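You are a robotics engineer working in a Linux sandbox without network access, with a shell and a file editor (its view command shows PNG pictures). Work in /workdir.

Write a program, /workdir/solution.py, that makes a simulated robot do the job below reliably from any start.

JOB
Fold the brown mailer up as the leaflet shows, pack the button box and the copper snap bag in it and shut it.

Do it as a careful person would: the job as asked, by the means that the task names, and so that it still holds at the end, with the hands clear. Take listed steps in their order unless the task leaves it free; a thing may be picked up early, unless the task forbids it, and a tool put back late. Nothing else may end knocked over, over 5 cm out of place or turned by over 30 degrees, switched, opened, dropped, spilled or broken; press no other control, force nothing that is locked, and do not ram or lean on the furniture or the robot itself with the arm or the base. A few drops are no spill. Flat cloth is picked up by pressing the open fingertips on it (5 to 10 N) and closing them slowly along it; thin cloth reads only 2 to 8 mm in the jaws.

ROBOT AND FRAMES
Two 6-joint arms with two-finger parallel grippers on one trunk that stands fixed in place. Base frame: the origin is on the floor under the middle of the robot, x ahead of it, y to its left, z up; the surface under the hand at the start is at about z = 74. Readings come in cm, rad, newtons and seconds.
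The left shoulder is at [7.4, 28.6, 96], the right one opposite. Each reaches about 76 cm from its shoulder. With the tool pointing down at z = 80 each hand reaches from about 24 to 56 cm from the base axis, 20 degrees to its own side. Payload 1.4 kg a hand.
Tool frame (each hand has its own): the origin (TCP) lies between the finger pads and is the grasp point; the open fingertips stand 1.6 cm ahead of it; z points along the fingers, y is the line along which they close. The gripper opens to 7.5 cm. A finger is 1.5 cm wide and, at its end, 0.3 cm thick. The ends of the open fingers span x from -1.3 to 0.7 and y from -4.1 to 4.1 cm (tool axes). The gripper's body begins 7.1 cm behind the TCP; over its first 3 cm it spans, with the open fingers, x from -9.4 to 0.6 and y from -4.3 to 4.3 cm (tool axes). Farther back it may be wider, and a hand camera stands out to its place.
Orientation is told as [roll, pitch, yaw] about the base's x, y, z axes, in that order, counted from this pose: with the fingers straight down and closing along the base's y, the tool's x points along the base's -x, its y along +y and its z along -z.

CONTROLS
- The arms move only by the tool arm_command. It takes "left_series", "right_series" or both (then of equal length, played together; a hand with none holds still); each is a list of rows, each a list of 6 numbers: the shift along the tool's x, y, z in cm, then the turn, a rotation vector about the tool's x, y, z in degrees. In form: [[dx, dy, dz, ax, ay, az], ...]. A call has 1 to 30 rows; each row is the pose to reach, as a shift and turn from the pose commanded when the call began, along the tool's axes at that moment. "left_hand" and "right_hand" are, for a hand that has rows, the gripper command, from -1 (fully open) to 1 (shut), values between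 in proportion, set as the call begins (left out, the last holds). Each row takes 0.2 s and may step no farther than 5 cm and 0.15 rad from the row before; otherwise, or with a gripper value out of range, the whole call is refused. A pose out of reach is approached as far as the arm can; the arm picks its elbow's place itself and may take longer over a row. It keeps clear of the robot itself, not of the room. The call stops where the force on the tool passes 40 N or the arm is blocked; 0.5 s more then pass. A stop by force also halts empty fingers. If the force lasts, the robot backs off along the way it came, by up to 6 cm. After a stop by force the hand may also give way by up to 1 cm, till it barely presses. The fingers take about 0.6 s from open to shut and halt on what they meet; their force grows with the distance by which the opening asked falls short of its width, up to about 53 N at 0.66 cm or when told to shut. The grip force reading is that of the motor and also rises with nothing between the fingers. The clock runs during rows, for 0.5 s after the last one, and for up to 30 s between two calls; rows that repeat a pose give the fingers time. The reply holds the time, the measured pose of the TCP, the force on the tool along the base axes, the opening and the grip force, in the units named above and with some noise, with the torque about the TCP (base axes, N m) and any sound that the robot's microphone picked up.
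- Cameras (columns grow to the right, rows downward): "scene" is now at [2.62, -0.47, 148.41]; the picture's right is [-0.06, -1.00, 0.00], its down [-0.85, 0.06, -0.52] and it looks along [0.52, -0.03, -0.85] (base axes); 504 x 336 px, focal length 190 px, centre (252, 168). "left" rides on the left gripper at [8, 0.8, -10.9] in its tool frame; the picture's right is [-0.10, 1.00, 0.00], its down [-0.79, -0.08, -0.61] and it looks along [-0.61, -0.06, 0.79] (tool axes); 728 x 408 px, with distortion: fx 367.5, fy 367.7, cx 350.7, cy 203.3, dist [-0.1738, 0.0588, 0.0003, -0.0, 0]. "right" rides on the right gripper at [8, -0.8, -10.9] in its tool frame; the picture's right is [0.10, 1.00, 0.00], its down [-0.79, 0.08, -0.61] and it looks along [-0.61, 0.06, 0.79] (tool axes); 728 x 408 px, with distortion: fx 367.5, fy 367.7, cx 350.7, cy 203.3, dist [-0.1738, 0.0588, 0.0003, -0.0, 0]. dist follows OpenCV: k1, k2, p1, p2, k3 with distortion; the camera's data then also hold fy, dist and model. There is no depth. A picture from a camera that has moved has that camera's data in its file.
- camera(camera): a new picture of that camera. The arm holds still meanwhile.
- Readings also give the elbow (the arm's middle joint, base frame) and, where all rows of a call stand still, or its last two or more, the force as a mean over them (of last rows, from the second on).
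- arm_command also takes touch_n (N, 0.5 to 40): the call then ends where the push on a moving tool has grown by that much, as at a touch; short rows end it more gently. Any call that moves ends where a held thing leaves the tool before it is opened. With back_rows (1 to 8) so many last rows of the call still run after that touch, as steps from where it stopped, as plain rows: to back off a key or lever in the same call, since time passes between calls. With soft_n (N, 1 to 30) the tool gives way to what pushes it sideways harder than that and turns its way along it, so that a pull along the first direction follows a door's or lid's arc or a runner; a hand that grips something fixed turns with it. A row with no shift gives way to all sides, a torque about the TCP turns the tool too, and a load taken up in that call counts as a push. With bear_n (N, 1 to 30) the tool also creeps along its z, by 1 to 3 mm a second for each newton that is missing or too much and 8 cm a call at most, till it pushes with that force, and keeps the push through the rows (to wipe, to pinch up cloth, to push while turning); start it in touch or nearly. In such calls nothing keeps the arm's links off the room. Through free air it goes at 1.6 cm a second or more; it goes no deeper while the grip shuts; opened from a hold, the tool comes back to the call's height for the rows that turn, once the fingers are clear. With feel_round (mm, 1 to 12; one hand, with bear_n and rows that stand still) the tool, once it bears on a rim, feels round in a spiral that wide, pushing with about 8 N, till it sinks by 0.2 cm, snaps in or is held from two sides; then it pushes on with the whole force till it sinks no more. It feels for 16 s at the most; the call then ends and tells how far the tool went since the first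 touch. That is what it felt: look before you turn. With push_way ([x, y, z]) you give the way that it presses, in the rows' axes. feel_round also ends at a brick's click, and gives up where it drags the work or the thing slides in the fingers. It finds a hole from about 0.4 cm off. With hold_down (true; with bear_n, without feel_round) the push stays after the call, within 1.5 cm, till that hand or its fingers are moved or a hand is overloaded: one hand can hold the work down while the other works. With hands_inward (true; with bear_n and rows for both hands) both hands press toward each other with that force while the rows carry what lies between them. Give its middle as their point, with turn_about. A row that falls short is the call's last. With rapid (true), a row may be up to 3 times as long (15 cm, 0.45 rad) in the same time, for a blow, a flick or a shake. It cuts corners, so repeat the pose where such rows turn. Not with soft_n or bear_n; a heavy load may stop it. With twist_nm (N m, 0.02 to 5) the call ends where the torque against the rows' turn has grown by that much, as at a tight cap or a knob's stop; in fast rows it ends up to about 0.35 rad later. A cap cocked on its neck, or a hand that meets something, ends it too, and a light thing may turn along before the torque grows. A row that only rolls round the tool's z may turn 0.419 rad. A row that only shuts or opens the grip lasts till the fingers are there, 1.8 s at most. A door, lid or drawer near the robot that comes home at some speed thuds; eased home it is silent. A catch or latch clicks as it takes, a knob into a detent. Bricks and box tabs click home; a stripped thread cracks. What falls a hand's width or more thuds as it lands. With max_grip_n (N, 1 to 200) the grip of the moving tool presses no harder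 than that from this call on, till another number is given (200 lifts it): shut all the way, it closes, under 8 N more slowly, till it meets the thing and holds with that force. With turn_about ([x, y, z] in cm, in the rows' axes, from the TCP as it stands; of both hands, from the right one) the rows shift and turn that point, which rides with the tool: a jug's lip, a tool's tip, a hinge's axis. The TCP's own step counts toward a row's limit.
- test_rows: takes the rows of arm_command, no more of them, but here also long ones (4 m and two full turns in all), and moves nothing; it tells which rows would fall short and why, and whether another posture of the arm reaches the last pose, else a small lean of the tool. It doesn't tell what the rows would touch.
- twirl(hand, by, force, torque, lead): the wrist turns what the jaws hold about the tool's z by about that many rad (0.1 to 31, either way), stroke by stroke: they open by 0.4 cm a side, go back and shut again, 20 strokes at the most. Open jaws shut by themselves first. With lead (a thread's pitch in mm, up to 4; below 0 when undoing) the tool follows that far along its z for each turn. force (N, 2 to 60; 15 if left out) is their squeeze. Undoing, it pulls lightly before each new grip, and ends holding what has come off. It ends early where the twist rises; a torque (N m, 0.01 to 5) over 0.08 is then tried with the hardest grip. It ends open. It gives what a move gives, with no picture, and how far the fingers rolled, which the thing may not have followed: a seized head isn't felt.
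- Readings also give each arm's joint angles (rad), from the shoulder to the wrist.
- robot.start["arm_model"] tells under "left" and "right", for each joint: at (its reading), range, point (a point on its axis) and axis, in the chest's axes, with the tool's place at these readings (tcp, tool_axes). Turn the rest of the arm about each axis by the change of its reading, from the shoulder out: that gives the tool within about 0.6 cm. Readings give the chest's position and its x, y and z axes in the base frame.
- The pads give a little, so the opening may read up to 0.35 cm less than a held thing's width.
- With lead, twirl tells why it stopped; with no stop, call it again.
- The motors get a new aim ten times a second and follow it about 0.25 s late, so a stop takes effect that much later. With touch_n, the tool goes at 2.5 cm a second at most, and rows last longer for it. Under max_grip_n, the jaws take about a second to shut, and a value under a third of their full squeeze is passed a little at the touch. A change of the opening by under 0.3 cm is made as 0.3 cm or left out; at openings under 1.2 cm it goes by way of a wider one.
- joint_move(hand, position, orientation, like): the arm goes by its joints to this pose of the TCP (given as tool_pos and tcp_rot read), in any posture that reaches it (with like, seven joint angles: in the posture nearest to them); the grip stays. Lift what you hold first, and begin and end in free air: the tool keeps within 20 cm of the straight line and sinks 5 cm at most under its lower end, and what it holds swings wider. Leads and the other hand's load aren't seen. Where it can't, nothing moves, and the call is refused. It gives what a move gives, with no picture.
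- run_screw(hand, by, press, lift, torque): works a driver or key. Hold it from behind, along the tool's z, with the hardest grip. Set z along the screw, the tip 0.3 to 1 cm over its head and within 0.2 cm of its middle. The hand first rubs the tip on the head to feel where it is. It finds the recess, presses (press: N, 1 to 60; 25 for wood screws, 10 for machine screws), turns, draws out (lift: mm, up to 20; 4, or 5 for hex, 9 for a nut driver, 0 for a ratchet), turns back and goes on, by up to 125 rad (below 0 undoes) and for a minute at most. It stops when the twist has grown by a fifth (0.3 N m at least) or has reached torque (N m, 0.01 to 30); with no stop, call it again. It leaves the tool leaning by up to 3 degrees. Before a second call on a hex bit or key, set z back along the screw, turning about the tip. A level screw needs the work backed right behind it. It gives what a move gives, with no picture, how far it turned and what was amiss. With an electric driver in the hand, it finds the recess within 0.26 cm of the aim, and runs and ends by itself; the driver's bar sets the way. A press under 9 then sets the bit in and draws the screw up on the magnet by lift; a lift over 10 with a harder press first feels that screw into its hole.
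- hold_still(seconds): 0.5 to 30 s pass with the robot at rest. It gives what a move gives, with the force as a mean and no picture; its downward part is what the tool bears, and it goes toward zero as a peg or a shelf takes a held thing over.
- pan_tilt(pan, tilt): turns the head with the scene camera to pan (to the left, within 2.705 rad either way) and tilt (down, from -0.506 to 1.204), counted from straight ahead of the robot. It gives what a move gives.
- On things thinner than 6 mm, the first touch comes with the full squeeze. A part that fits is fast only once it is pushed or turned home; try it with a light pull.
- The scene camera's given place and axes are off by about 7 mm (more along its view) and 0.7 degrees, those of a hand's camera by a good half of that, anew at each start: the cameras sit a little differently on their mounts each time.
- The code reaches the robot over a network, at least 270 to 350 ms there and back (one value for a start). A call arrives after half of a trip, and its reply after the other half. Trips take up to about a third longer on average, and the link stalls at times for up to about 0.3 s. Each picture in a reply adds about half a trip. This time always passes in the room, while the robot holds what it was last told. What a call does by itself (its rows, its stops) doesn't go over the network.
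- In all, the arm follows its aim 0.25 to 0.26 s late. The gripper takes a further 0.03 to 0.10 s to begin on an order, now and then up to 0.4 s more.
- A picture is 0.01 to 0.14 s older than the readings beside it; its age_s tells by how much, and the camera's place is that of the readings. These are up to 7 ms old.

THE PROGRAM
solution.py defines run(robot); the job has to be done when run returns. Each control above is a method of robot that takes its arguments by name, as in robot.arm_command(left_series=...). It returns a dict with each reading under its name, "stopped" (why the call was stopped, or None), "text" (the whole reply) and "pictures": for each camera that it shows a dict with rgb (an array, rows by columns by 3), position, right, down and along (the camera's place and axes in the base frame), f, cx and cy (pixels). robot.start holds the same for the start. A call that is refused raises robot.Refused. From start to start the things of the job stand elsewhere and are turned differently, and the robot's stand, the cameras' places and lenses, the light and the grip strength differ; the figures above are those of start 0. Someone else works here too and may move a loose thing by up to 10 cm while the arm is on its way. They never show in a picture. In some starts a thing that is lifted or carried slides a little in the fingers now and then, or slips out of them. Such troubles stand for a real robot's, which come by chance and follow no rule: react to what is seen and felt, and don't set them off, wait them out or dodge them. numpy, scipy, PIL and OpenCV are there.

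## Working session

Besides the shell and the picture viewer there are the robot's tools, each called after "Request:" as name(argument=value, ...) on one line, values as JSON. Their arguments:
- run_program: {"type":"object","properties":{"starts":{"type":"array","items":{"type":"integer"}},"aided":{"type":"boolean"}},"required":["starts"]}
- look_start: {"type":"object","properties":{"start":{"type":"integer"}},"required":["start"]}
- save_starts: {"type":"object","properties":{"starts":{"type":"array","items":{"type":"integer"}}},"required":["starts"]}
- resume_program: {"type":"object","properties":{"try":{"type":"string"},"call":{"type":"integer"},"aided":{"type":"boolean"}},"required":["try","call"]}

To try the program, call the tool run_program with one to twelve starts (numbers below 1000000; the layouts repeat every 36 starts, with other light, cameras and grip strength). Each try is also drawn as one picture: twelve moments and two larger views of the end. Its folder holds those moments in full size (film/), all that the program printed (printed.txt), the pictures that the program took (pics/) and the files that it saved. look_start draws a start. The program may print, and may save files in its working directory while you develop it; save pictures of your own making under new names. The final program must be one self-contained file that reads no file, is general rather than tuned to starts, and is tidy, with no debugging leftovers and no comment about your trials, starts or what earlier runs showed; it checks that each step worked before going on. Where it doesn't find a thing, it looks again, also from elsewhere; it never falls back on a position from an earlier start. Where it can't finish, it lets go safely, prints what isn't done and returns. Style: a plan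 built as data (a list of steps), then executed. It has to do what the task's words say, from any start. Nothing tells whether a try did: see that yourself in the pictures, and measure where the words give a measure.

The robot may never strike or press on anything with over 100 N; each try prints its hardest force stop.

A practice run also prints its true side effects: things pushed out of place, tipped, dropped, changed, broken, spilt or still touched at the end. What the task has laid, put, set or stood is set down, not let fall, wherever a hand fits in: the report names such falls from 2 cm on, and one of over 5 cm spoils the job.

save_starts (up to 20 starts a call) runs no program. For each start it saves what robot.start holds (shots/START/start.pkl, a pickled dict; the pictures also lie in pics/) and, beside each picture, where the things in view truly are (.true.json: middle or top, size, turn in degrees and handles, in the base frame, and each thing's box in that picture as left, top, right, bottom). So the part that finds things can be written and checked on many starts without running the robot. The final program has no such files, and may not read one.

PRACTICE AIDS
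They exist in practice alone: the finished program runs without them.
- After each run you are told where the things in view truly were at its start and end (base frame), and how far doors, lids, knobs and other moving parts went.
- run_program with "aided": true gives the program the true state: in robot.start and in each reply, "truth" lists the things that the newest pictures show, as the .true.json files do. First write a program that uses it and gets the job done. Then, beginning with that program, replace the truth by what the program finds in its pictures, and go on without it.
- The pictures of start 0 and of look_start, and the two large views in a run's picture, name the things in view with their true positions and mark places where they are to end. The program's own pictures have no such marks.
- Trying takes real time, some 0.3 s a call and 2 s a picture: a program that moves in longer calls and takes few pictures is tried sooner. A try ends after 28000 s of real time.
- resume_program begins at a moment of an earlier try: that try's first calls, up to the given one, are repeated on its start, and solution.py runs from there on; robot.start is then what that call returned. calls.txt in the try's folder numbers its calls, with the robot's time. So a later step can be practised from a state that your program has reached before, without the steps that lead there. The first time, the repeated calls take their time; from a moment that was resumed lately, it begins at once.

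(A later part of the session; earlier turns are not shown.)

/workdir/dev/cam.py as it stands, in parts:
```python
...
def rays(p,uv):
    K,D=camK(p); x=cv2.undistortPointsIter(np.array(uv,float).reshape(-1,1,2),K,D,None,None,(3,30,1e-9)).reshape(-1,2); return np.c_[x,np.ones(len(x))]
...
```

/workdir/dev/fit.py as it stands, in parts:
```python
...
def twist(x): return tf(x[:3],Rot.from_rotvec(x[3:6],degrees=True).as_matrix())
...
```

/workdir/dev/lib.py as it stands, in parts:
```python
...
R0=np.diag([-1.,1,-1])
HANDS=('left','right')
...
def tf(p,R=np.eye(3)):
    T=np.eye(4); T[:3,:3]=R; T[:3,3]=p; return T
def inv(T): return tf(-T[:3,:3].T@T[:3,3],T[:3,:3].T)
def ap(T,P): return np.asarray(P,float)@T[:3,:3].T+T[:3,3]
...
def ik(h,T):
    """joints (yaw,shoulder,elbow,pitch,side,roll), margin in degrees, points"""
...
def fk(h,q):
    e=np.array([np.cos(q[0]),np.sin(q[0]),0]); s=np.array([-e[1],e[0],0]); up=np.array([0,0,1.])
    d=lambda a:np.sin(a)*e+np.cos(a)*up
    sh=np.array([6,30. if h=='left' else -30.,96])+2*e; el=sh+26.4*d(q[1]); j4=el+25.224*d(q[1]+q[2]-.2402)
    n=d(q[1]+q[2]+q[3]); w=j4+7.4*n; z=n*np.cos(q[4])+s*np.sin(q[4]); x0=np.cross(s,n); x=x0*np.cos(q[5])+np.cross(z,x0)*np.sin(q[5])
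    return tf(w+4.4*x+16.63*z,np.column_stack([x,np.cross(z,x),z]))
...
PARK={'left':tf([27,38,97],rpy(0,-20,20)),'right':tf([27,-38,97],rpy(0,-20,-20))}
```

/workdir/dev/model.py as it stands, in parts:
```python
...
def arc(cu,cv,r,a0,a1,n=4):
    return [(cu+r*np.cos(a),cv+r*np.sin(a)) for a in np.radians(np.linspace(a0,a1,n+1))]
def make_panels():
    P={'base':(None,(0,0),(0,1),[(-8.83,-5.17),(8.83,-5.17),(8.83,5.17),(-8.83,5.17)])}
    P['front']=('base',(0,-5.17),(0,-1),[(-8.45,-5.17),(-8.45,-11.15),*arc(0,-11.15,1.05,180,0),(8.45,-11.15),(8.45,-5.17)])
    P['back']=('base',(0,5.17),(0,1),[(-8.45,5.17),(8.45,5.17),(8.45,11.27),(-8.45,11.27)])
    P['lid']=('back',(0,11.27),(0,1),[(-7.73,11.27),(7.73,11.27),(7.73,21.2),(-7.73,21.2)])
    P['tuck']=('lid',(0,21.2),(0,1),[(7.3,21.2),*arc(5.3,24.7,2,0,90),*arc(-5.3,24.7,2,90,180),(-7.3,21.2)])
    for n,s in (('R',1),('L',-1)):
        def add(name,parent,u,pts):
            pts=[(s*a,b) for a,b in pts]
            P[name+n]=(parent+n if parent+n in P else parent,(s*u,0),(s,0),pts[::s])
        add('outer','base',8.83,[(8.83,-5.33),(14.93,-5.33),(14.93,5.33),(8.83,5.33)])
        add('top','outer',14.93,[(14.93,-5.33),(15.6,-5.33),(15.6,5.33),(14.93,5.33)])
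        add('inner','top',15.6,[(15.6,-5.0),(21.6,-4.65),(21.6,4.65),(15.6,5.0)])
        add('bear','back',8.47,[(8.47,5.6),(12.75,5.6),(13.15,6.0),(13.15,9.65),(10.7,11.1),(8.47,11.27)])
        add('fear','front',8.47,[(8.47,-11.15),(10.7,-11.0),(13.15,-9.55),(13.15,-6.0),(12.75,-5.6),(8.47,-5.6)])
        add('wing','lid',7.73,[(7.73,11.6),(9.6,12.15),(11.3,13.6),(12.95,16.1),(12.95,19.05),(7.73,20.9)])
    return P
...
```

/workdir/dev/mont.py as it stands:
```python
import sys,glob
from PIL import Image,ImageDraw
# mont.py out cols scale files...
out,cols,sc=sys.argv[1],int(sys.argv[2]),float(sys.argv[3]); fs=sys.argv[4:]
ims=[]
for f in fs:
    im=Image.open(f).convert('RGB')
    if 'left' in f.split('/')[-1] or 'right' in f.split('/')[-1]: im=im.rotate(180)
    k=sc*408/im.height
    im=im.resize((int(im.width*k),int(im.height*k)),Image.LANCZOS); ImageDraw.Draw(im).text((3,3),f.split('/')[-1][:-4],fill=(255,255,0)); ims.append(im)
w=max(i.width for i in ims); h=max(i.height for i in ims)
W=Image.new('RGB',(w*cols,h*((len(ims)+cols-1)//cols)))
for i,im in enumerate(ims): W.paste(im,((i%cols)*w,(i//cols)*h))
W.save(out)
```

```bash
cd /workdir; cat > dev/t6.py <<'EOF'
for f in('lib','cam','model','fit'): exec(open(f'dev/{f}.py').read())
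from scipy.optimize import least_squares
D=pickle.load(open('dev/pnp.pkl','rb'))
def chain(h,q):
    e=np.array([np.cos(q[0]),np.sin(q[0]),0]); s=np.array([-e[1],e[0],0]); up=np.array([0,0,1.])
    d=lambda a:np.sin(a)*e+np.cos(a)*up
    b=np.array([6,30. if h=='left' else -30.,96]); sh=b+2*e; el=sh+26.4*d(q[1]); j4=el+25.224*d(q[1]+q[2]-.2402)
    n=d(q[1]+q[2]+q[3]); w=j4+7.4*n; z=n*np.cos(q[4])+s*np.sin(q[4])
    return np.array([b,sh,el,j4,w,w]),np.array([up,s,s,s,np.cross(n,s),z])
def grav(h,q):
    pt,ax=chain(h,q); T=fk(h,q)
    ms=[(1,1.2,(pt[1]+pt[2])/2),(2,1.0,(pt[2]+pt[3])/2),(3,.4,(pt[3]+pt[4])/2),(4,.4,pt[4]),(5,.8,ap(T,[-3,0,-10]))]
    return np.array([sum(np.cross(c-pt[j],[0,0,-9.81*m])@ax[j] for k,m,c in ms if k>=j)/100 for j in range(6)])
def read(d): h=d['h']; return tf(d['read'][h+'_tool_pos'],Rot.from_euler('xyz',d['read'][h+'_tcp_rot']).as_matrix()@R0)
import sys
for variant in sys.argv[1:]:
  print(variant)
  for run in sorted({d['run'] for d in D}):
    for h in HANDS:
        S=[d for d in D if d['run']==run and d['h']==h and d['n']>125]
        for d in S: d['q']=ik(h,read(d))[0]; d['g']=grav(h,d['q'])
        def pred(x,d):
            dq=x[:6].copy(); q=d['q']
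            if 'g' in variant: dq+=x[12:18]*d['g']
            if 'b' in variant: dq+=x[18:24]*np.tanh(d['g']/.02)
            if 's' in variant: dq+=x[24:30]*(q-[0,.7,1.6,.8,0,0])
            B=tf([35,0,74])@twist(x[30:36]*('w' in variant))@tf([-35,0,-74])
            return B@fk(h,q+np.radians(dq))@inv(fk(h,q))@d['C0']@twist(x[6:12])
        def err(x,d): E=inv(d['C'])@pred(x,d); return np.r_[E[:3,3],Rot.from_matrix(E[:3,:3]).as_rotvec(degrees=True)]
        for d in S: d['L']=np.linalg.cholesky(np.linalg.inv(np.linalg.inv(d['H'])+np.diag(np.array([.05]*3+[.1]*3)**2))).T
        sg=np.array([3]*6+[.4]*6+[1]*6+[1]*6+[1]*6+[.5]*3+[1]*3)
        r=least_squares(lambda x:np.concatenate([d['L']@err(x,d) for d in S]+[x/sg]),np.zeros(36),loss='soft_l1')
        x=r.x; E=[]
        for d in S:
            Dl=d['C']@inv(pred(x,d)); tcp=read(d)[:3,3]; E.append(np.r_[ap(Dl,tcp)-tcp,Rot.from_matrix(Dl[:3,:3]).as_rotvec(degrees=True)])
        print(run[9:],h[0],'%.0f'%r.cost,'rms',np.sqrt((np.array(E)**2).mean(0)),'\n    off',x[:6],'cam',x[6:12],*[f'\n    {k} {x[a:a+6]}' for k,a in (('g',12),('b',18),('s',24),('w',30)) if k in variant])
EOF
python dev/t6.py o g gb gs gw
```

```text
o
start21 l 166 rms [0.17 0.29 0.19 0.22 0.51 0.34] 
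    off [-1.11 -2.46  5.77 -6.18  0.38 -2.86] cam [-0.04  0.24 -1.16 -0.47  0.04  0.  ]
start21 r 129 rms [0.13 0.21 0.11 0.45 0.5  0.32] 
    off [-0.56  1.06 -1.16  1.96 -1.    2.12] cam [ 0.28  0.23  0.59 -0.21  0.12  0.05]
start3 l 235 rms [0.23 0.3  0.2  0.48 0.52 0.35] 
    off [ 1.05  2.35 -2.94  3.58  1.44  0.67] cam [ 0.03 -0.32 -0.18  0.   -0.04 -0.08]
start3 r 164 rms [0.24 0.22 0.13 0.33 0.42 0.17] 
    off [ 0.34  1.75 -1.69  1.6  -3.1  -1.48] cam [-0.2  -0.05  0.77 -0.09  0.12  0.09]
start31 l 190 rms [0.23 0.29 0.14 0.42 0.43 0.28] 
    off [ 0.87  2.07 -3.3   3.18 -0.48  0.33] cam [ 0.07 -0.51 -0.04  0.12  0.13  0.03]
start31 r 116 rms [0.17 0.13 0.1  0.37 0.3  0.24] 
    off [-0.09  0.68 -0.67  0.88 -0.91 -0.14] cam [ 0.1   0.05 -0.28  0.08  0.11  0.03]
g
start21 l 145 rms [0.16 0.23 0.15 0.36 0.49 0.33] 
    off [-1.11 -4.52  4.19 -5.21  0.34 -2.84] cam [-0.05 -0.01 -0.83 -0.3   0.1   0.03] 
    g [-0.    0.17  0.19  0.25  2.23  0.08]
start21 r 114 rms [0.12 0.21 0.09 0.41 0.46 0.31] 
    off [-0.58  1.61 -2.25  1.98 -1.    2.11] cam [ 0.29  0.24  0.55 -0.28  0.17  0.09] 
    g [ 0.   -0.05  0.22  0.55 -0.58  1.9 ]
start3 l 180 rms [0.17 0.25 0.19 0.43 0.58 0.35] 
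    off [ 1.17  3.97 -3.57  4.02  1.33  0.81] cam [-0.03 -0.31 -0.21  0.01  0.04  0.03] 
    g [ 0.   -0.16  0.08  1.35 -0.81  0.35]
start3 r 145 rms [0.24 0.21 0.1  0.3  0.37 0.18] 
    off [ 0.34  2.36 -3.31  1.41 -3.15 -1.5 ] cam [-0.2  -0.06  0.71 -0.1   0.15  0.11] 
    g [-0.   -0.06  0.36  0.43 -0.29  0.99]
start31 l 166 rms [0.18 0.26 0.16 0.49 0.38 0.28] 
    off [ 0.93  3.03 -0.71  3.43 -0.51  0.4 ] cam [ 0.03 -0.5  -0.06  0.06  0.13  0.06] 
    g [-0.   -0.08 -0.55  1.19 -0.4   0.38]
start31 r 104 rms [0.16 0.13 0.11 0.35 0.31 0.23] 
    off [-0.06 -0.08 -0.54  0.88 -0.94 -0.13] cam [ 0.1  -0.05 -0.14  0.21  0.14  0.05] 
    g [-0.    0.05 -0.03  0.78  0.7   0.83]
gb
start21 l 145 rms [0.16 0.23 0.15 0.36 0.49 0.33] 
    off [-1.1  -4.06  4.05 -5.34  0.35 -2.82] cam [-0.06  0.01 -0.86 -0.35  0.1   0.04] 
    g [ 0.    0.16  0.17  0.34  2.39 -0.09] 
    b [-0.   -0.28  0.28 -0.1  -0.06  0.07]
start21 r 103 rms [0.12 0.21 0.09 0.37 0.44 0.26] 
    off [-0.56  1.53 -2.02  2.14 -0.99  2.15] cam [ 0.29  0.22  0.6  -0.3   0.22  0.13] 
    g [ 0.   -0.05  0.2   0.11 -2.19 -0.1 ] 
    b [-0.    0.15 -0.19  0.15  0.3   0.22]
start3 l 180 rms [0.17 0.25 0.19 0.43 0.58 0.35] 
    off [ 1.17  3.72 -3.42  4.06  1.34  0.8 ] cam [-0.03 -0.31 -0.21 -0.    0.04  0.03] 
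    g [-0.   -0.16  0.1   1.27 -0.77  0.11] 
    b [-0.    0.27 -0.26  0.05 -0.01  0.04]
start3 r 143 rms [0.24 0.21 0.09 0.3  0.37 0.18] 
    off [ 0.32  2.14 -3.02  1.4  -3.14 -1.5 ] cam [-0.2  -0.07  0.71 -0.09  0.16  0.11] 
    g [-0.   -0.06  0.35  0.54 -0.92  0.45] 
    b [ 0.    0.2  -0.24 -0.04  0.12  0.06]
start31 l 164 rms [0.17 0.26 0.16 0.48 0.39 0.28] 
    off [ 0.93  2.71 -0.48  3.44 -0.51  0.41] cam [ 0.02 -0.51 -0.08  0.09  0.13  0.05] 
    g [-0.   -0.07 -0.59  1.2  -1.09  0.22] 
    b [-0.    0.23 -0.05  0.03  0.21  0.02]
start31 r 100 rms [0.15 0.13 0.11 0.33 0.32 0.22] 
    off [-0.05  0.1  -0.23  0.86 -0.93 -0.13] cam [ 0.09 -0.05 -0.18  0.16  0.12  0.05] 
    g [ 0.    0.04 -0.09  0.4   0.27  0.  ] 
    b [ 0.    0.01 -0.03  0.18  0.07  0.1 ]
gs
start21 l 126 rms [0.16 0.16 0.14 0.34 0.44 0.35] 
    off [-0.64  0.55  2.99 -4.52  0.35 -2.79] cam [-0.05 -0.12 -0.71 -0.38  0.08  0.02] 
    g [-0.   -0.36  0.39 -0.27  1.2   0.49] 
    s [ 0.59  2.14 -1.75 -2.19 -0.6  -0.05]
start21 r 90 rms [0.12 0.18 0.09 0.39 0.48 0.27] 
    off [ 0.22  2.36 -3.13  1.8  -1.05  2.11] cam [ 0.26  0.35  0.3  -0.25  0.21  0.13] 
    g [-0.   -0.08  0.38 -0.04  0.85 -0.23] 
    s [-1.01 -0.09 -0.1  -0.5   0.73  0.04]
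start3 l 165 rms [0.17 0.22 0.18 0.4  0.57 0.36] 
    off [ 0.65  2.74 -5.51  3.93  1.33  0.82] cam [-0.04 -0.32 -0.29  0.01  0.04  0.04] 
    g [ 0.    0.    0.45  0.28 -0.18  0.45] 
    s [-0.61 -0.26  0.87 -0.51  0.21 -0.03]
start3 r 117 rms [0.15 0.16 0.09 0.31 0.38 0.21] 
    off [ 1.25  1.21 -4.41  1.72 -3.09 -1.52] cam [-0.2  -0.14  0.73 -0.1   0.1   0.08] 
    g [ 0.    0.08  0.5   0.26  0.44 -1.19] 
    s [-1.02  0.02  1.06  0.57  0.26 -0.04]
start31 l 135 rms [0.12 0.2  0.14 0.45 0.33 0.27] 
    off [ 0.36 -1.   -1.56  3.05 -0.5   0.41] cam [ 0.03 -0.4  -0.27 -0.15  0.14  0.1 ] 
    g [ 0.    0.35 -0.31  0.94 -0.2  -0.74] 
    s [-1.28 -1.95  1.13  0.55  0.25  0.04]
start31 r 88 rms [0.13 0.12 0.1  0.36 0.32 0.23] 
    off [ 0.73  1.07 -2.17  0.79 -0.95 -0.18] cam [ 0.1   0.12 -0.44  0.15  0.09  0.04] 
    g [-0.   -0.01  0.26  0.32  0.31 -0.23] 
    s [-0.99  0.81  0.64  0.21 -0.23 -0.01]
gw
start21 l 94 rms [0.14 0.14 0.09 0.37 0.43 0.32] 
    off [-0.52 -0.94  0.29 -2.53 -0.16 -2.1 ] cam [ 0.03 -0.06 -0.8  -0.32 -0.   -0.03] 
    g [ 0.    0.08  0.07  0.84  1.27 -0.01] 
    w [-0.66  0.39  0.05 -0.04 -1.03  0.15]
start21 r 87 rms [0.12 0.15 0.06 0.42 0.41 0.3 ] 
    off [-0.29  1.02 -0.68  1.88 -0.57  2.72] cam [ 0.31  0.21  0.45 -0.07  0.24  0.15] 
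    g [0.   0.03 0.14 0.86 1.5  1.51] 
    w [ 1.    0.34  0.57  0.56 -1.29  0.39]
start3 l 97 rms [0.16 0.12 0.14 0.39 0.55 0.31] 
    off [ 0.43  2.02 -0.09  2.54  0.13 -0.17] cam [ 0.   -0.26 -0.43  0.08 -0.07 -0.06] 
    g [-0.   -0.04  0.01  0.99  0.8  -0.22] 
    w [ 1.56 -0.31  0.58  0.19 -1.39 -0.5 ]
start3 r 92 rms [0.14 0.13 0.08 0.32 0.36 0.17] 
    off [ 0.25  0.19 -0.4   0.9  -2.47 -1.49] cam [-0.25 -0.24  0.85  0.01  0.15  0.13] 
    g [-0.    0.03  0.24  0.5   1.19 -0.51] 
    w [ 0.77  0.65  0.36 -0.1  -0.77  0.12]
start31 l 92 rms [0.13 0.12 0.1  0.3  0.27 0.24] 
    off [ 0.94  0.37  1.36  1.44 -1.03 -0.42] cam [ 0.07 -0.44 -0.11  0.07  0.03  0.  ] 
    g [ 0.    0.02 -0.12  1.    0.64  0.6 ] 
    w [ 0.92 -0.09  0.28  0.32 -0.65 -0.88]
start31 r 89 rms [0.13 0.13 0.1  0.36 0.31 0.24] 
    off [-0.17 -1.22  0.56  0.49 -0.76 -0.29] cam [ 0.1   0.01 -0.33  0.16  0.08  0.02] 
    g [0.   0.06 0.06 0.46 0.79 1.14] 
    w [ 0.32  0.4  -0.25 -0.09 -0.19 -0.09]
```

```bash
cd /workdir; cat > dev/t7.py <<'EOF'
for f in('lib','cam','model','fit'): exec(open(f'dev/{f}.py').read())
D=[d for d in pickle.load(open('dev/pnp.pkl','rb')) if d['n']>125]
acc={}
for d in D:
    own,P,tgt,n,_=d['m']; C=inv(d['M'])@d['C']; r=rays(d['pic'],tgt)@C[:3,:3].T; X=C[:3,3]+r*((.3-C[2,3])/r[:,2:])
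    for o,p,x in zip(own,P,X):
        k=np.argmin(np.linalg.norm(MARKS[:,:2]-p[:2],axis=1)+(OWNER!=o)); out=np.cross(TANG[k],[0,0,1])
        acc.setdefault(k,[]).append(((x-p)@out,(C[:3,3]-p)@out>0))
last=None
for k in sorted(acc):
    a=np.array(acc[k])
    if len(a)<8: continue
    key=(OWNER[k],tuple(TANG[k].round(2)),np.sign(MARKS[k,0]) if HOLE[k] else 0)
    if key!=last: print('\n',NAMES[OWNER[k]],MARKS[k,:2],TANG[k,:2],end=': ')
    last=key; print('%d'%round(100*np.median(a[:,0])),end=' ')
A=np.concatenate([acc[k] for k in acc]); print('\n',np.median(A[A[:,1]>0,0]),np.median(A[A[:,1]==0,0]))
EOF
python dev/t7.py; python dev/mont.py v/a.png 2 1 /tmp/o_start21_p036_left.png /tmp/o_start21_p084_right.png /tmp/o_start3_p019_left.png /tmp/o_start21_p006_left.png
```

```text
 base [-8.6  -5.17] [1. 0.]: 3 1 
 base [8.6  5.17] [-1.  0.]: 5 7 
 base [ 8.   -0.88] [0. 1.]: -1 -2 -2 -1 0 
 base [8.22 1.1 ] [1. 0.]: 0 
 base [8.45 0.88] [ 0. -1.]: 6 5 6 5 5 
 base [ 8.22 -1.1 ] [-1.  0.]: 4 
 base [-8.45 -0.88] [0. 1.]: 4 2 3 2 4 
 base [-8.22  1.1 ] [1. 0.]: -1 
 base [-8.    0.88] [ 0. -1.]: 0 -1 -1 -1 -1 
 base [-8.22 -1.1 ] [-1.  0.]: 4 
 front [-8.45 -5.4 ] [ 0. -1.]: 6 
 front [ -8.22 -11.15] [1. 0.]: 5 6 5 6 6 6 6 5 5 4 5 4 4 5 5 4 
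 front [ -0.97 -10.96] [0.38 0.92]: -3 -2 
 front [ -0.56 -10.33] [0.92 0.38]: -2 0 
 front [  0.19 -10.18] [ 0.92 -0.38]: -1 -2 
 front [  0.82 -10.59] [ 0.38 -0.92]: -1 -2 
 front [  1.28 -11.15] [1. 0.]: 4 5 4 5 5 6 6 6 6 6 6 7 7 7 7 7 
 front [ 8.45 -5.4 ] [0. 1.]: 6 
 back [8.45 5.39] [0. 1.]: 7 
 back [ 8.23 11.27] [-1.  0.]: 7 4 5 8 
 back [-8.45  5.39] [ 0. -1.]: 9 
 lid [ 7.73 11.5 ] [0. 1.]: 1 7 
 lid [ 7.5 21.2] [-1.  0.]: 10 12 
 lid [-7.73 20.97] [ 0. -1.]: 6 3 
 tuck [ 7.3  21.42] [0. 1.]: -2 -1 -1 0 -1 -1 -1 -1 
 tuck [ 7.26 24.89] [-0.2   0.98]: -3 -1 
 tuck [ 7.04 25.63] [-0.56  0.83]: -7 -7 
 tuck [ 6.55 26.22] [-0.83  0.56]: -5 -5 
 tuck [ 5.87 26.59] [-0.98  0.2 ]: -2 -1 
 tuck [ 5.08 26.7 ] [-1.  0.]: 3 4 4 3 5 5 4 5 4 4 5 5 5 5 5 4 5 7 5 6 7 7 8 6 
 tuck [-5.49 26.66] [-0.98 -0.2 ]: 4 4 
 tuck [-6.23 26.44] [-0.83 -0.56]: 0 -2 
 tuck [-6.82 25.95] [-0.56 -0.83]: -3 -2 
 tuck [-7.19 25.27] [-0.2  -0.98]: -2 -3 
 tuck [-7.3  24.48] [ 0. -1.]: -1 -1 -1 -1 -1 -2 -2 -1 
 outerR [ 9.05 -5.33] [1. 0.]: -10 -7 -6 -6 -7 -5 -4 -5 -6 0 1 1 2 1 
 outerR [14.71  5.33] [-1.  0.]: 5 5 5 6 4 -1 -2 -1 -1 -1 -1 -1 -1 -5 
 innerR [15.83 -4.99] [1.   0.06]: -7 -7 -6 -5 -5 -5 -4 -4 -3 -3 -2 -2 -1 
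 innerR [21.6  -4.43] [0. 1.]: -5 -6 -4 -4 -3 -2 -2 -2 9 9 7 7 11 -2 -2 -3 -3 -2 -2 -2 -2 
 innerR [21.37  4.66] [-1.    0.06]: 0 1 0 0 -1 -1 -2 -2 -3 -4 -4 -4 -5 
 bearR [8.68 5.6 ] [1. 0.]: 6 5 -1 -1 -1 -1 -2 -2 -1 -1 
 bearR [12.95  5.8 ] [0.71 0.71]: 10 
 bearR [13.15  6.23] [0. 1.]: 9 10 9 9 9 9 10 10 
 bearR [12.95  9.77] [-0.86  0.51]: 0 0 -1 -1 -2 -3 
 bearR [10.48 11.12] [-1.    0.08]: -7 -8 -9 -8 -7 
 fearR [  8.69 -11.13] [1.   0.07]: -6 -8 -8 -6 -5 
 fearR [ 10.9  -10.88] [0.86 0.51]: -5 -5 -5 -3 -2 -2 
 fearR [13.15 -9.33] [0. 1.]: 4 5 5 6 7 6 7 8 
 fearR [12.95 -5.8 ] [-0.71  0.71]: 12 
 fearR [12.54 -5.6 ] [-1.  0.]: 1 3 3 3 2 3 3 4 9 9 
 wingR [ 7.96 11.67] [0.96 0.28]: -1 6 5 0 
 wingR [ 9.77 12.29] [0.76 0.65]: -2 2 4 3 0 
 wingR [11.42 13.78] [0.55 0.83]: 0 4 8 10 10 10 9 
 wingR [12.95 16.31] [0. 1.]: 0 0 0 0 1 1 -1 
 wingR [12.73 19.13] [-0.94  0.33]: -9 -10 -10 -8 -7 -7 -7 -6 -6 -7 -5 -10 
 outerL [-9.05  5.33] [-1.  0.]: -5 1 0 0 -2 0 0 0 -1 6 6 6 6 6 
 outerL [-14.71  -5.33] [1. 0.]: 1 1 1 2 2 -2 -2 -4 -3 -3 -4 -4 -3 -8 
 innerL [-15.83   4.99] [-1.   -0.06]: -5 -3 -3 -2 -1 -1 0 0 0 1 1 2 1 
 innerL [-21.6    4.43] [ 0. -1.]: 0 0 0 0 0 -1 -2 -1 10 7 6 6 8 -1 -2 -2 -1 -2 -2 -1 -1 
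 innerL [-21.37  -4.66] [ 1.   -0.06]: 0 0 0 -1 -2 -2 -2 -3 -3 -4 -5 -6 -7 
 bearL [-8.69 11.25] [-1.   -0.08]: -7 -9 -8 -8 -7 
 bearL [-10.9   10.98] [-0.86 -0.51]: -3 -2 -2 -1 -1 0 
 bearL [-13.15   9.42] [ 0. -1.]: 9 9 10 9 9 9 10 10 
 bearL [-12.95   5.8 ] [ 0.71 -0.71]: 10 
 bearL [-12.54   5.6 ] [1. 0.]: -1 -1 -1 -1 -1 -1 -1 0 5 5 
 fearL [-8.68 -5.6 ] [-1.  0.]: 9 8 3 3 4 3 3 2 2 2 
 fearL [-12.95  -5.8 ] [-0.71 -0.71]: 9 
 fearL [-13.15  -6.22] [ 0. -1.]: 7 6 5 7 4 4 7 8 
 fearL [-12.95  -9.67] [ 0.86 -0.51]: 0 -1 -1 -2 -3 -3 
 fearL [-10.48 -11.02] [ 1.   -0.07]: -4 -5 -5 -6 -6 
 wingL [-7.95 20.82] [-0.94 -0.33]: -10 -6 -6 -6 -6 -4 -4 -4 -7 -7 -7 -6 
 wingL [-12.95  18.84] [ 0. -1.]: 0 1 0 0 1 1 0 
 wingL [-12.83  15.92] [ 0.55 -0.83]: 9 10 10 10 8 3 -2 
 wingL [-11.13  13.46] [ 0.76 -0.65]: -1 2 3 2 -3 
 wingL [-9.37 12.08] [ 0.96 -0.28]: 1 6 7 -1 
 0.012066819519906954 0.003748993313605673
```

View /workdir/v/a.png

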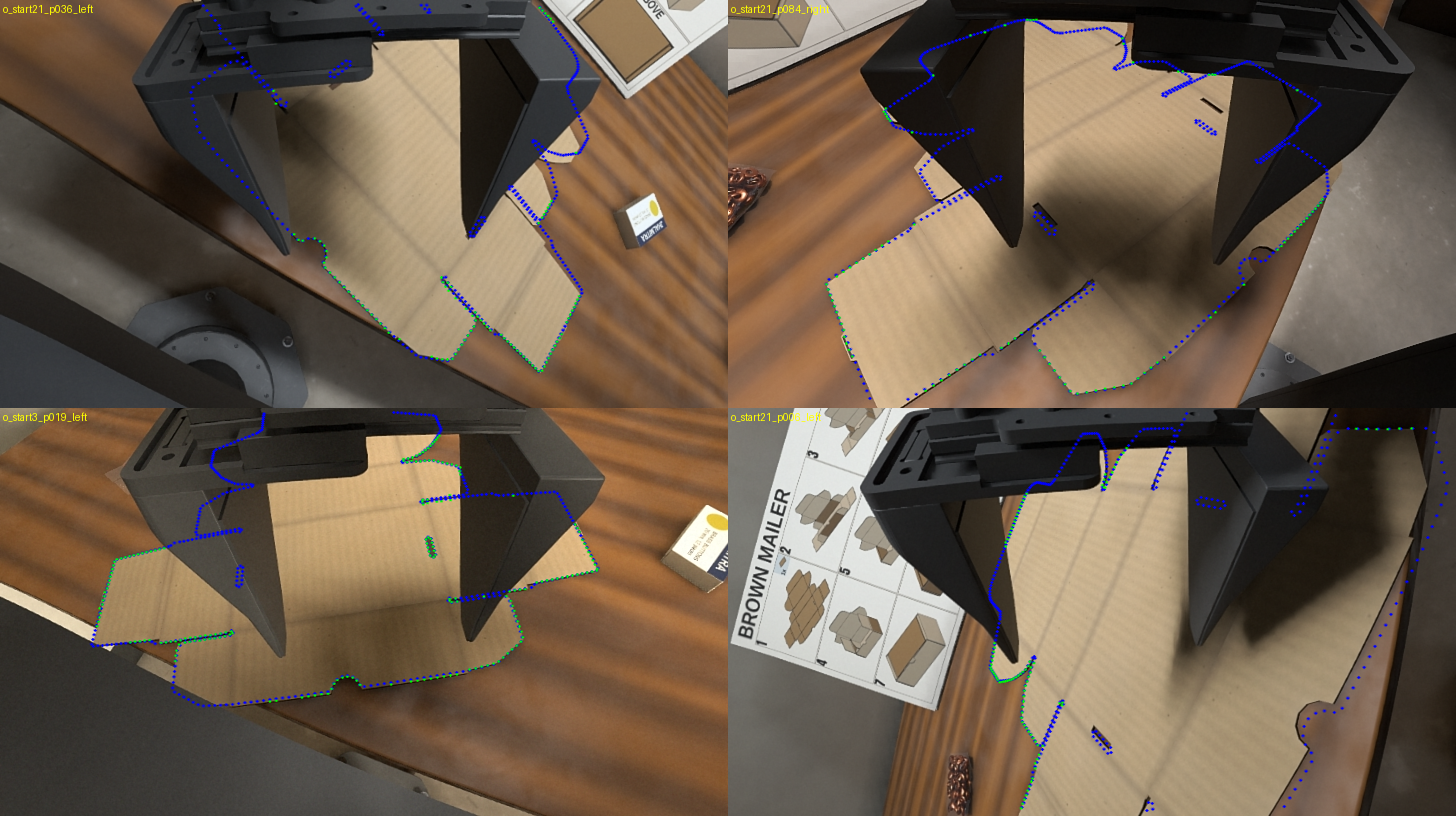

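```bash
cd /workdir; python - <<'EOF'
s=open('dev/model.py').read()
s=s.replace("[(-8.45,-5.17),(-8.45,-11.15),*arc(0,-11.15,1.05,180,0),(8.45,-11.15),(8.45,-5.17)]","[(-8.5,-5.17),(-8.5,-11.21),*arc(0,-11.21,1.12,180,0),(8.5,-11.21),(8.5,-5.17)]")
s=s.replace("[(-8.45,5.17),(8.45,5.17),(8.45,11.27),(-8.45,11.27)]","[(-8.5,5.17),(8.5,5.17),(8.5,11.3),(-8.5,11.3)]")
s=s.replace("[(7.3,21.2),*arc(5.3,24.7,2,0,90),*arc(-5.3,24.7,2,90,180),(-7.3,21.2)]","[(7.29,21.2),*arc(5.09,24.55,2.2,0,90),*arc(-5.09,24.55,2.2,90,180),(-7.29,21.2)]")
s=s.replace("[(15.6,-5.0),(21.6,-4.65),(21.6,4.65),(15.6,5.0)]","[(15.6,-4.94),(21.59,-4.65),(21.59,4.65),(15.6,4.94)]")
s=s.replace("[(8.47,5.6),(12.75,5.6),(13.15,6.0),(13.15,9.65),(10.7,11.1),(8.47,11.27)]","[(8.47,5.6),(12.9,5.6),(13.25,5.95),(13.25,9.6),(10.7,11.02),(8.47,11.19)]")
s=s.replace("[(8.47,-11.15),(10.7,-11.0),(13.15,-9.55),(13.15,-6.0),(12.75,-5.6),(8.47,-5.6)]","[(8.47,-11.09),(10.7,-10.94),(13.23,-9.5),(13.23,-5.92),(12.9,-5.57),(8.47,-5.57)]")
s=s.replace("[(7.73,11.6),(9.6,12.15),(11.3,13.6),(12.95,16.1),(12.95,19.05),(7.73,20.9)]","[(7.73,11.6),(8.7,11.8),(9.6,12.15),(10.5,12.8),(11.3,13.6),(12.2,14.77),(12.95,16.0),(12.95,18.97),(7.73,20.83)]")
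s=s.replace("(s*8.45","(s*8.4")
open('dev/model.py','w').write(s)
s=open('dev/fit.py').read(); s=s.replace("s*8.45","s*8.41"); open('dev/fit.py','w').write(s)
s=open('dev/t6.py').read()
s=s.replace("""        S=[d for d in D if d['run']==run and d['h']==h and d['n']>125]
        for d in S: d['q']=ik(h,read(d))[0]; d['g']=grav(h,d['q'])
""","""        S=[d for d in D if d['run']==run and d['h']==h]; q0=ik(h,PARK[h])[0]
        for d in S: d['q']=ik(h,read(d))[0]; d['g']=grav(h,d['q']); d['dir']=np.tanh((d['q']-q0)/.02); q0=d['q']
        S=[d for d in S if d['n']>125]
""").replace("            if 's' in variant","            if 'd' in variant: dq+=x[18:24]*d['dir']\n            if 's' in variant").replace("('b',18)","('b',18),('d',18)")
open('dev/t6.py','w').write(s)
EOF
python dev/t5.py runs/016_start21 runs/016_start3 runs/016_start31 > /tmp/t5.txt; python dev/t6.py w dw gdw
```

```text
w
start21 l 76 rms [0.09 0.1  0.06 0.18 0.24 0.21] 
    off [-0.57  0.26  0.72 -3.33 -0.08 -2.19] cam [-0.01  0.12 -0.98 -0.45  0.02 -0.  ] 
    w [-0.79  0.53  0.09 -0.   -0.74  0.08]
start21 r 85 rms [0.1  0.1  0.05 0.54 0.46 0.21] 
    off [-0.4   0.69  0.21  1.7  -0.57  2.75] cam [ 0.32  0.28  0.48 -0.2   0.2   0.12] 
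    w [ 0.77  0.22  0.19  0.14 -0.81  0.49]
start3 l 77 rms [0.11 0.09 0.08 0.29 0.31 0.19] 
    off [ 0.29  0.58  0.75  2.21  0.08 -0.4 ] cam [-0.02 -0.1  -0.6  -0.03 -0.08 -0.06] 
    w [ 1.68 -0.28 -0.1   0.52 -1.12 -0.55]
start3 r 77 rms [0.12 0.09 0.06 0.22 0.27 0.15] 
    off [ 0.15  0.62  0.34  1.06 -2.4  -1.6 ] cam [-0.23 -0.18  0.81 -0.17  0.11  0.1 ] 
    w [ 0.67  0.51  0.18 -0.27 -0.69  0.14]
start31 l 80 rms [0.1  0.11 0.06 0.24 0.23 0.21] 
    off [ 0.99 -0.    0.98  1.37 -1.06 -0.34] cam [ 0.06 -0.39 -0.14 -0.03  0.07  0.03] 
    w [ 0.88 -0.09 -0.15  0.49 -0.44 -0.82]
start31 r 75 rms [0.11 0.11 0.07 0.22 0.2  0.2 ] 
    off [-0.17 -0.04  0.72  0.28 -0.6  -0.06] cam [ 0.05  0.08 -0.41  0.05  0.14  0.07] 
    w [ 0.33  0.25 -0.09 -0.36 -0.38  0.11]
dw
start21 l 43 rms [0.06 0.07 0.05 0.11 0.21 0.13] 
    off [-0.52  0.34  0.18 -3.01 -0.25 -2.16] cam [ 0.05  0.05 -0.98 -0.51  0.05  0.  ] 
    d [-0.18 -0.03 -0.1  -0.13 -0.1  -0.05] 
    w [-0.91  0.65 -0.04  0.18 -0.77  0.06]
start21 r 62 rms [0.09 0.08 0.05 0.5  0.46 0.13] 
    off [-0.48  1.02 -0.28  1.85 -0.57  2.73] cam [ 0.3   0.31  0.44 -0.21  0.17  0.11] 
    d [-0.15 -0.03  0.01 -0.08 -0.03 -0.06] 
    w [ 0.64  0.17  0.18  0.16 -0.81  0.53]
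start3 l 48 rms [0.09 0.07 0.06 0.23 0.32 0.15] 
    off [ 0.38  0.89  0.15  2.52  0.13 -0.28] cam [ 0.01 -0.17 -0.58 -0.1  -0.05 -0.04] 
    d [-0.17 -0.08 -0.05 -0.14 -0.09 -0.03] 
    w [ 1.51 -0.26 -0.1   0.45 -1.08 -0.56]
start3 r 47 rms [0.06 0.08 0.04 0.23 0.25 0.11] 
    off [ 0.09  0.93  0.35  0.89 -2.28 -1.62] cam [-0.23 -0.21  0.76 -0.17  0.1   0.1 ] 
    d [-0.18 -0.05 -0.   -0.02 -0.1  -0.03] 
    w [ 0.72  0.52  0.38 -0.25 -0.88  0.16]
start31 l 41 rms [0.07 0.05 0.05 0.2  0.19 0.13] 
    off [ 0.95  0.64  0.05  1.9  -0.93 -0.38] cam [ 0.03 -0.44 -0.23 -0.15  0.09  0.05] 
    d [-0.19 -0.05  0.02 -0.08 -0.12 -0.05] 
    w [ 0.82 -0.09 -0.11  0.28 -0.52 -0.8 ]
start31 r 33 rms [0.05 0.07 0.05 0.21 0.17 0.11] 
    off [-0.2   0.54  0.3   0.24 -0.54  0.02] cam [ 0.03  0.15 -0.45  0.02  0.13  0.12] 
    d [-0.17 -0.02  0.02 -0.06 -0.07 -0.04] 
    w [ 0.31  0.18  0.12 -0.31 -0.53  0.21]
gdw
start21 l 32 rms [0.06 0.05 0.04 0.13 0.17 0.13] 
    off [-0.53 -0.21 -0.05 -2.5  -0.14 -2.14] cam [ 0.04 -0.04 -0.86 -0.4   0.06 -0.  ] 
    g [-0.    0.07 -0.01  0.83  0.88 -0.06] 
    d [-0.17 -0.03 -0.01 -0.03 -0.06 -0.04] 
    w [-0.89  0.57  0.12 -0.03 -0.86  0.09]
start21 r 53 rms [0.09 0.07 0.05 0.51 0.44 0.12] 
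    off [-0.46  1.01 -0.95  1.87 -0.55  2.74] cam [ 0.31  0.27  0.48 -0.05  0.18  0.11] 
    g [0.   0.01 0.15 0.69 0.86 0.27] 
    d [-0.15 -0.01  0.01 -0.02 -0.01 -0.05] 
    w [ 0.72  0.2   0.37  0.3  -0.98  0.51]
start3 l 39 rms [0.08 0.06 0.05 0.2  0.29 0.14] 
    off [ 0.4   1.44 -0.19  2.64  0.13 -0.22] cam [ 0.01 -0.24 -0.5  -0.02 -0.05 -0.05] 
    g [ 0.   -0.01  0.03  0.66  0.72  0.19] 
    d [-0.16 -0.07 -0.02 -0.04 -0.05 -0.07] 
    w [ 1.52 -0.28  0.24  0.3  -1.27 -0.55]
start3 r 37 rms [0.06 0.05 0.03 0.19 0.21 0.11] 
    off [ 0.1   0.36 -0.33  1.18 -2.3  -1.65] cam [-0.22 -0.26  0.81 -0.06  0.12  0.11] 
    g [-0.    0.04  0.14  0.67  0.67 -0.41] 
    d [-0.18 -0.02  0.03  0.02 -0.08 -0.04] 
    w [ 0.77  0.6   0.38 -0.11 -0.97  0.13]
start31 l 32 rms [0.07 0.06 0.04 0.17 0.15 0.12] 
    off [ 0.93  0.05  0.59  1.93 -0.93 -0.37] cam [ 0.02 -0.44 -0.22 -0.09  0.07  0.04] 
    g [ 0.    0.04 -0.05  0.78  0.15  0.03] 
    d [-0.19 -0.05  0.02 -0.04 -0.1  -0.05] 
    w [ 0.88 -0.11 -0.1   0.28 -0.54 -0.78]
start31 r 29 rms [0.05 0.06 0.04 0.18 0.18 0.1 ] 
    off [-0.15 -0.34  0.54  0.43 -0.65 -0.01] cam [ 0.03  0.11 -0.39  0.13  0.15  0.12] 
    g [ 0.    0.07 -0.06  0.51  0.5  -0.04] 
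    d [-0.16 -0.04  0.01  0.   -0.06 -0.04] 
    w [ 0.34  0.23  0.07 -0.11 -0.57  0.16]
```

```bash
cd /workdir; cat > dev/t8.py <<'EOF'
for f in('lib','cam','model','fit'): exec(open(f'dev/{f}.py').read())
src=open('dev/t6.py').read(); exec(src[src.index('def chain'):src.index('import sys')])
import glob
for run in sorted(glob.glob('runs/016_*')):
  for h in HANDS:
    q0=ik(h,PARK[h])[0]; E=[];Dr=[];G=[]
    for f in sorted(glob.glob(run+f'/p*{h}.pkl')):
        d=pickle.load(open(f,'rb')); d['h']=h; qc=ik(h,d['cmd'][h])[0]; q=ik(h,read(d))[0]
        E.append(np.degrees(q-qc)); Dr.append(np.degrees(qc-q0)); G.append(grav(h,q)); q0=qc
    E,Dr,G=map(np.array,(E,Dr,G)); out=[]
    for j in range(6):
        k=np.abs(Dr[:,j])>3; A=np.c_[np.sign(Dr[:,j]),np.ones(len(E)),G[:,j]-G[:,j].mean()][k]; c=np.linalg.lstsq(A,E[k,j],rcond=None)[0]; out.append([*c,(A@c-E[k,j]).std()])
    print(run[9:],h,*[f'\n  {n} {v}' for n,v in zip(('dir','off','grav','res'),np.array(out).T)])
print(np.c_[Dr,E][:12])
EOF
python dev/t8.py
```

```text
start21 left 
  dir [-0.26 -0.88 -0.6  -0.54 -0.41 -0.41] 
  off [ 0.01  0.07  0.13 -0.14 -0.03 -0.03] 
  grav [ 0.    0.08 -0.05 -0.1   0.77 -0.34] 
  res [0.08 0.14 0.28 0.22 0.13 0.17]
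start21 right 
  dir [-0.28 -0.75 -0.48 -0.31 -0.36 -0.39] 
  off [-0.03  0.12 -0.08  0.1   0.01 -0.02] 
  grav [ 0.   -0.03 -0.01  0.13  0.04  0.27] 
  res [0.07 0.17 0.27 0.19 0.07 0.14]
start3 left 
  dir [-0.32 -0.79 -0.56 -0.45 -0.46 -0.49] 
  off [ 0.    0.    0.12 -0.06 -0.08  0.05] 
  grav [ 0.    0.04  0.04 -0.11  0.44  0.58] 
  res [0.1  0.17 0.26 0.25 0.08 0.16]
start3 right 
  dir [-0.3  -0.72 -0.57 -0.37 -0.31 -0.57] 
  off [-0.06 -0.04  0.31 -0.19  0.03 -0.12] 
  grav [ 0.   -0.05  0.17  0.58  0.2   2.83] 
  res [0.14 0.3  0.48 0.31 0.13 0.19]
start31 left 
  dir [-0.29 -0.88 -0.42 -0.53 -0.39 -0.48] 
  off [-0.03  0.01  0.16 -0.17  0.07 -0.05] 
  grav [ 0.   -0.02  0.74 -0.42  0.38 -1.71] 
  res [0.12 0.3  0.55 0.38 0.13 0.2 ]
start31 right 
  dir [-0.29 -0.89 -0.59 -0.54 -0.34 -0.48] 
  off [-0.03  0.16  0.15 -0.02  0.05 -0.11] 
  grav [ 0.   -0.01 -0.3   0.29  0.54 -2.85] 
  res [0.09 0.23 0.7  0.53 0.12 0.16]
[[  66.62   55.78   -8.56  -67.97  -18.03  -85.55   -0.46   -0.46    0.32    0.76    0.51    0.13]
 [  11.07    6.47  -13.95   24.76  -12.05  -21.78   -0.39   -0.93    1.32   -1.4     0.6     0.04]
 [ -13.79  -10.66   -8.85   24.41   43.97  198.59    0.15    0.94   -0.01    0.29   -0.38   -0.63]
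 [  -2.79   29.47  -51.19   42.61   -3.51  -11.39    0.33   -0.5     0.12   -0.3     0.19    0.3 ]
 [  15.92   -4.39   19.99  -28.26  -33.94 -155.56   -0.21    1.     -0.21    0.3     0.3     0.33]
 [  -2.44   15.3   -38.15   29.52   15.06  124.92    0.19   -1.2     3.18   -1.5    -0.19   -0.18]
 [  -9.92  -17.61   31.05  -29.3    16.41   14.81    0.29    1.12   -0.56    0.38   -0.23   -0.64]
 [  -3.01   -3.09   14.82    7.39   -3.01  -34.41    0.49    1.43   -0.84   -0.18    0.29    0.55]
 [  -8.65   -7.32    8.76  -14.25   17.2    68.32    0.18    1.02   -0.62    0.72   -0.4    -0.75]
 [   6.01    3.45   -0.75  -13.5    -1.05    6.43   -0.25   -0.56   -0.24    1.76    0.37   -0.44]
 [  -4.92  -10.81   11.19   14.06    2.43  -54.75    0.27    1.13   -0.48   -0.61   -0.27    0.6 ]
 [  22.85   25.18  -51.45   33.35  -38.98 -104.22   -0.25   -0.32   -0.29    0.15    0.39    0.47]]
```

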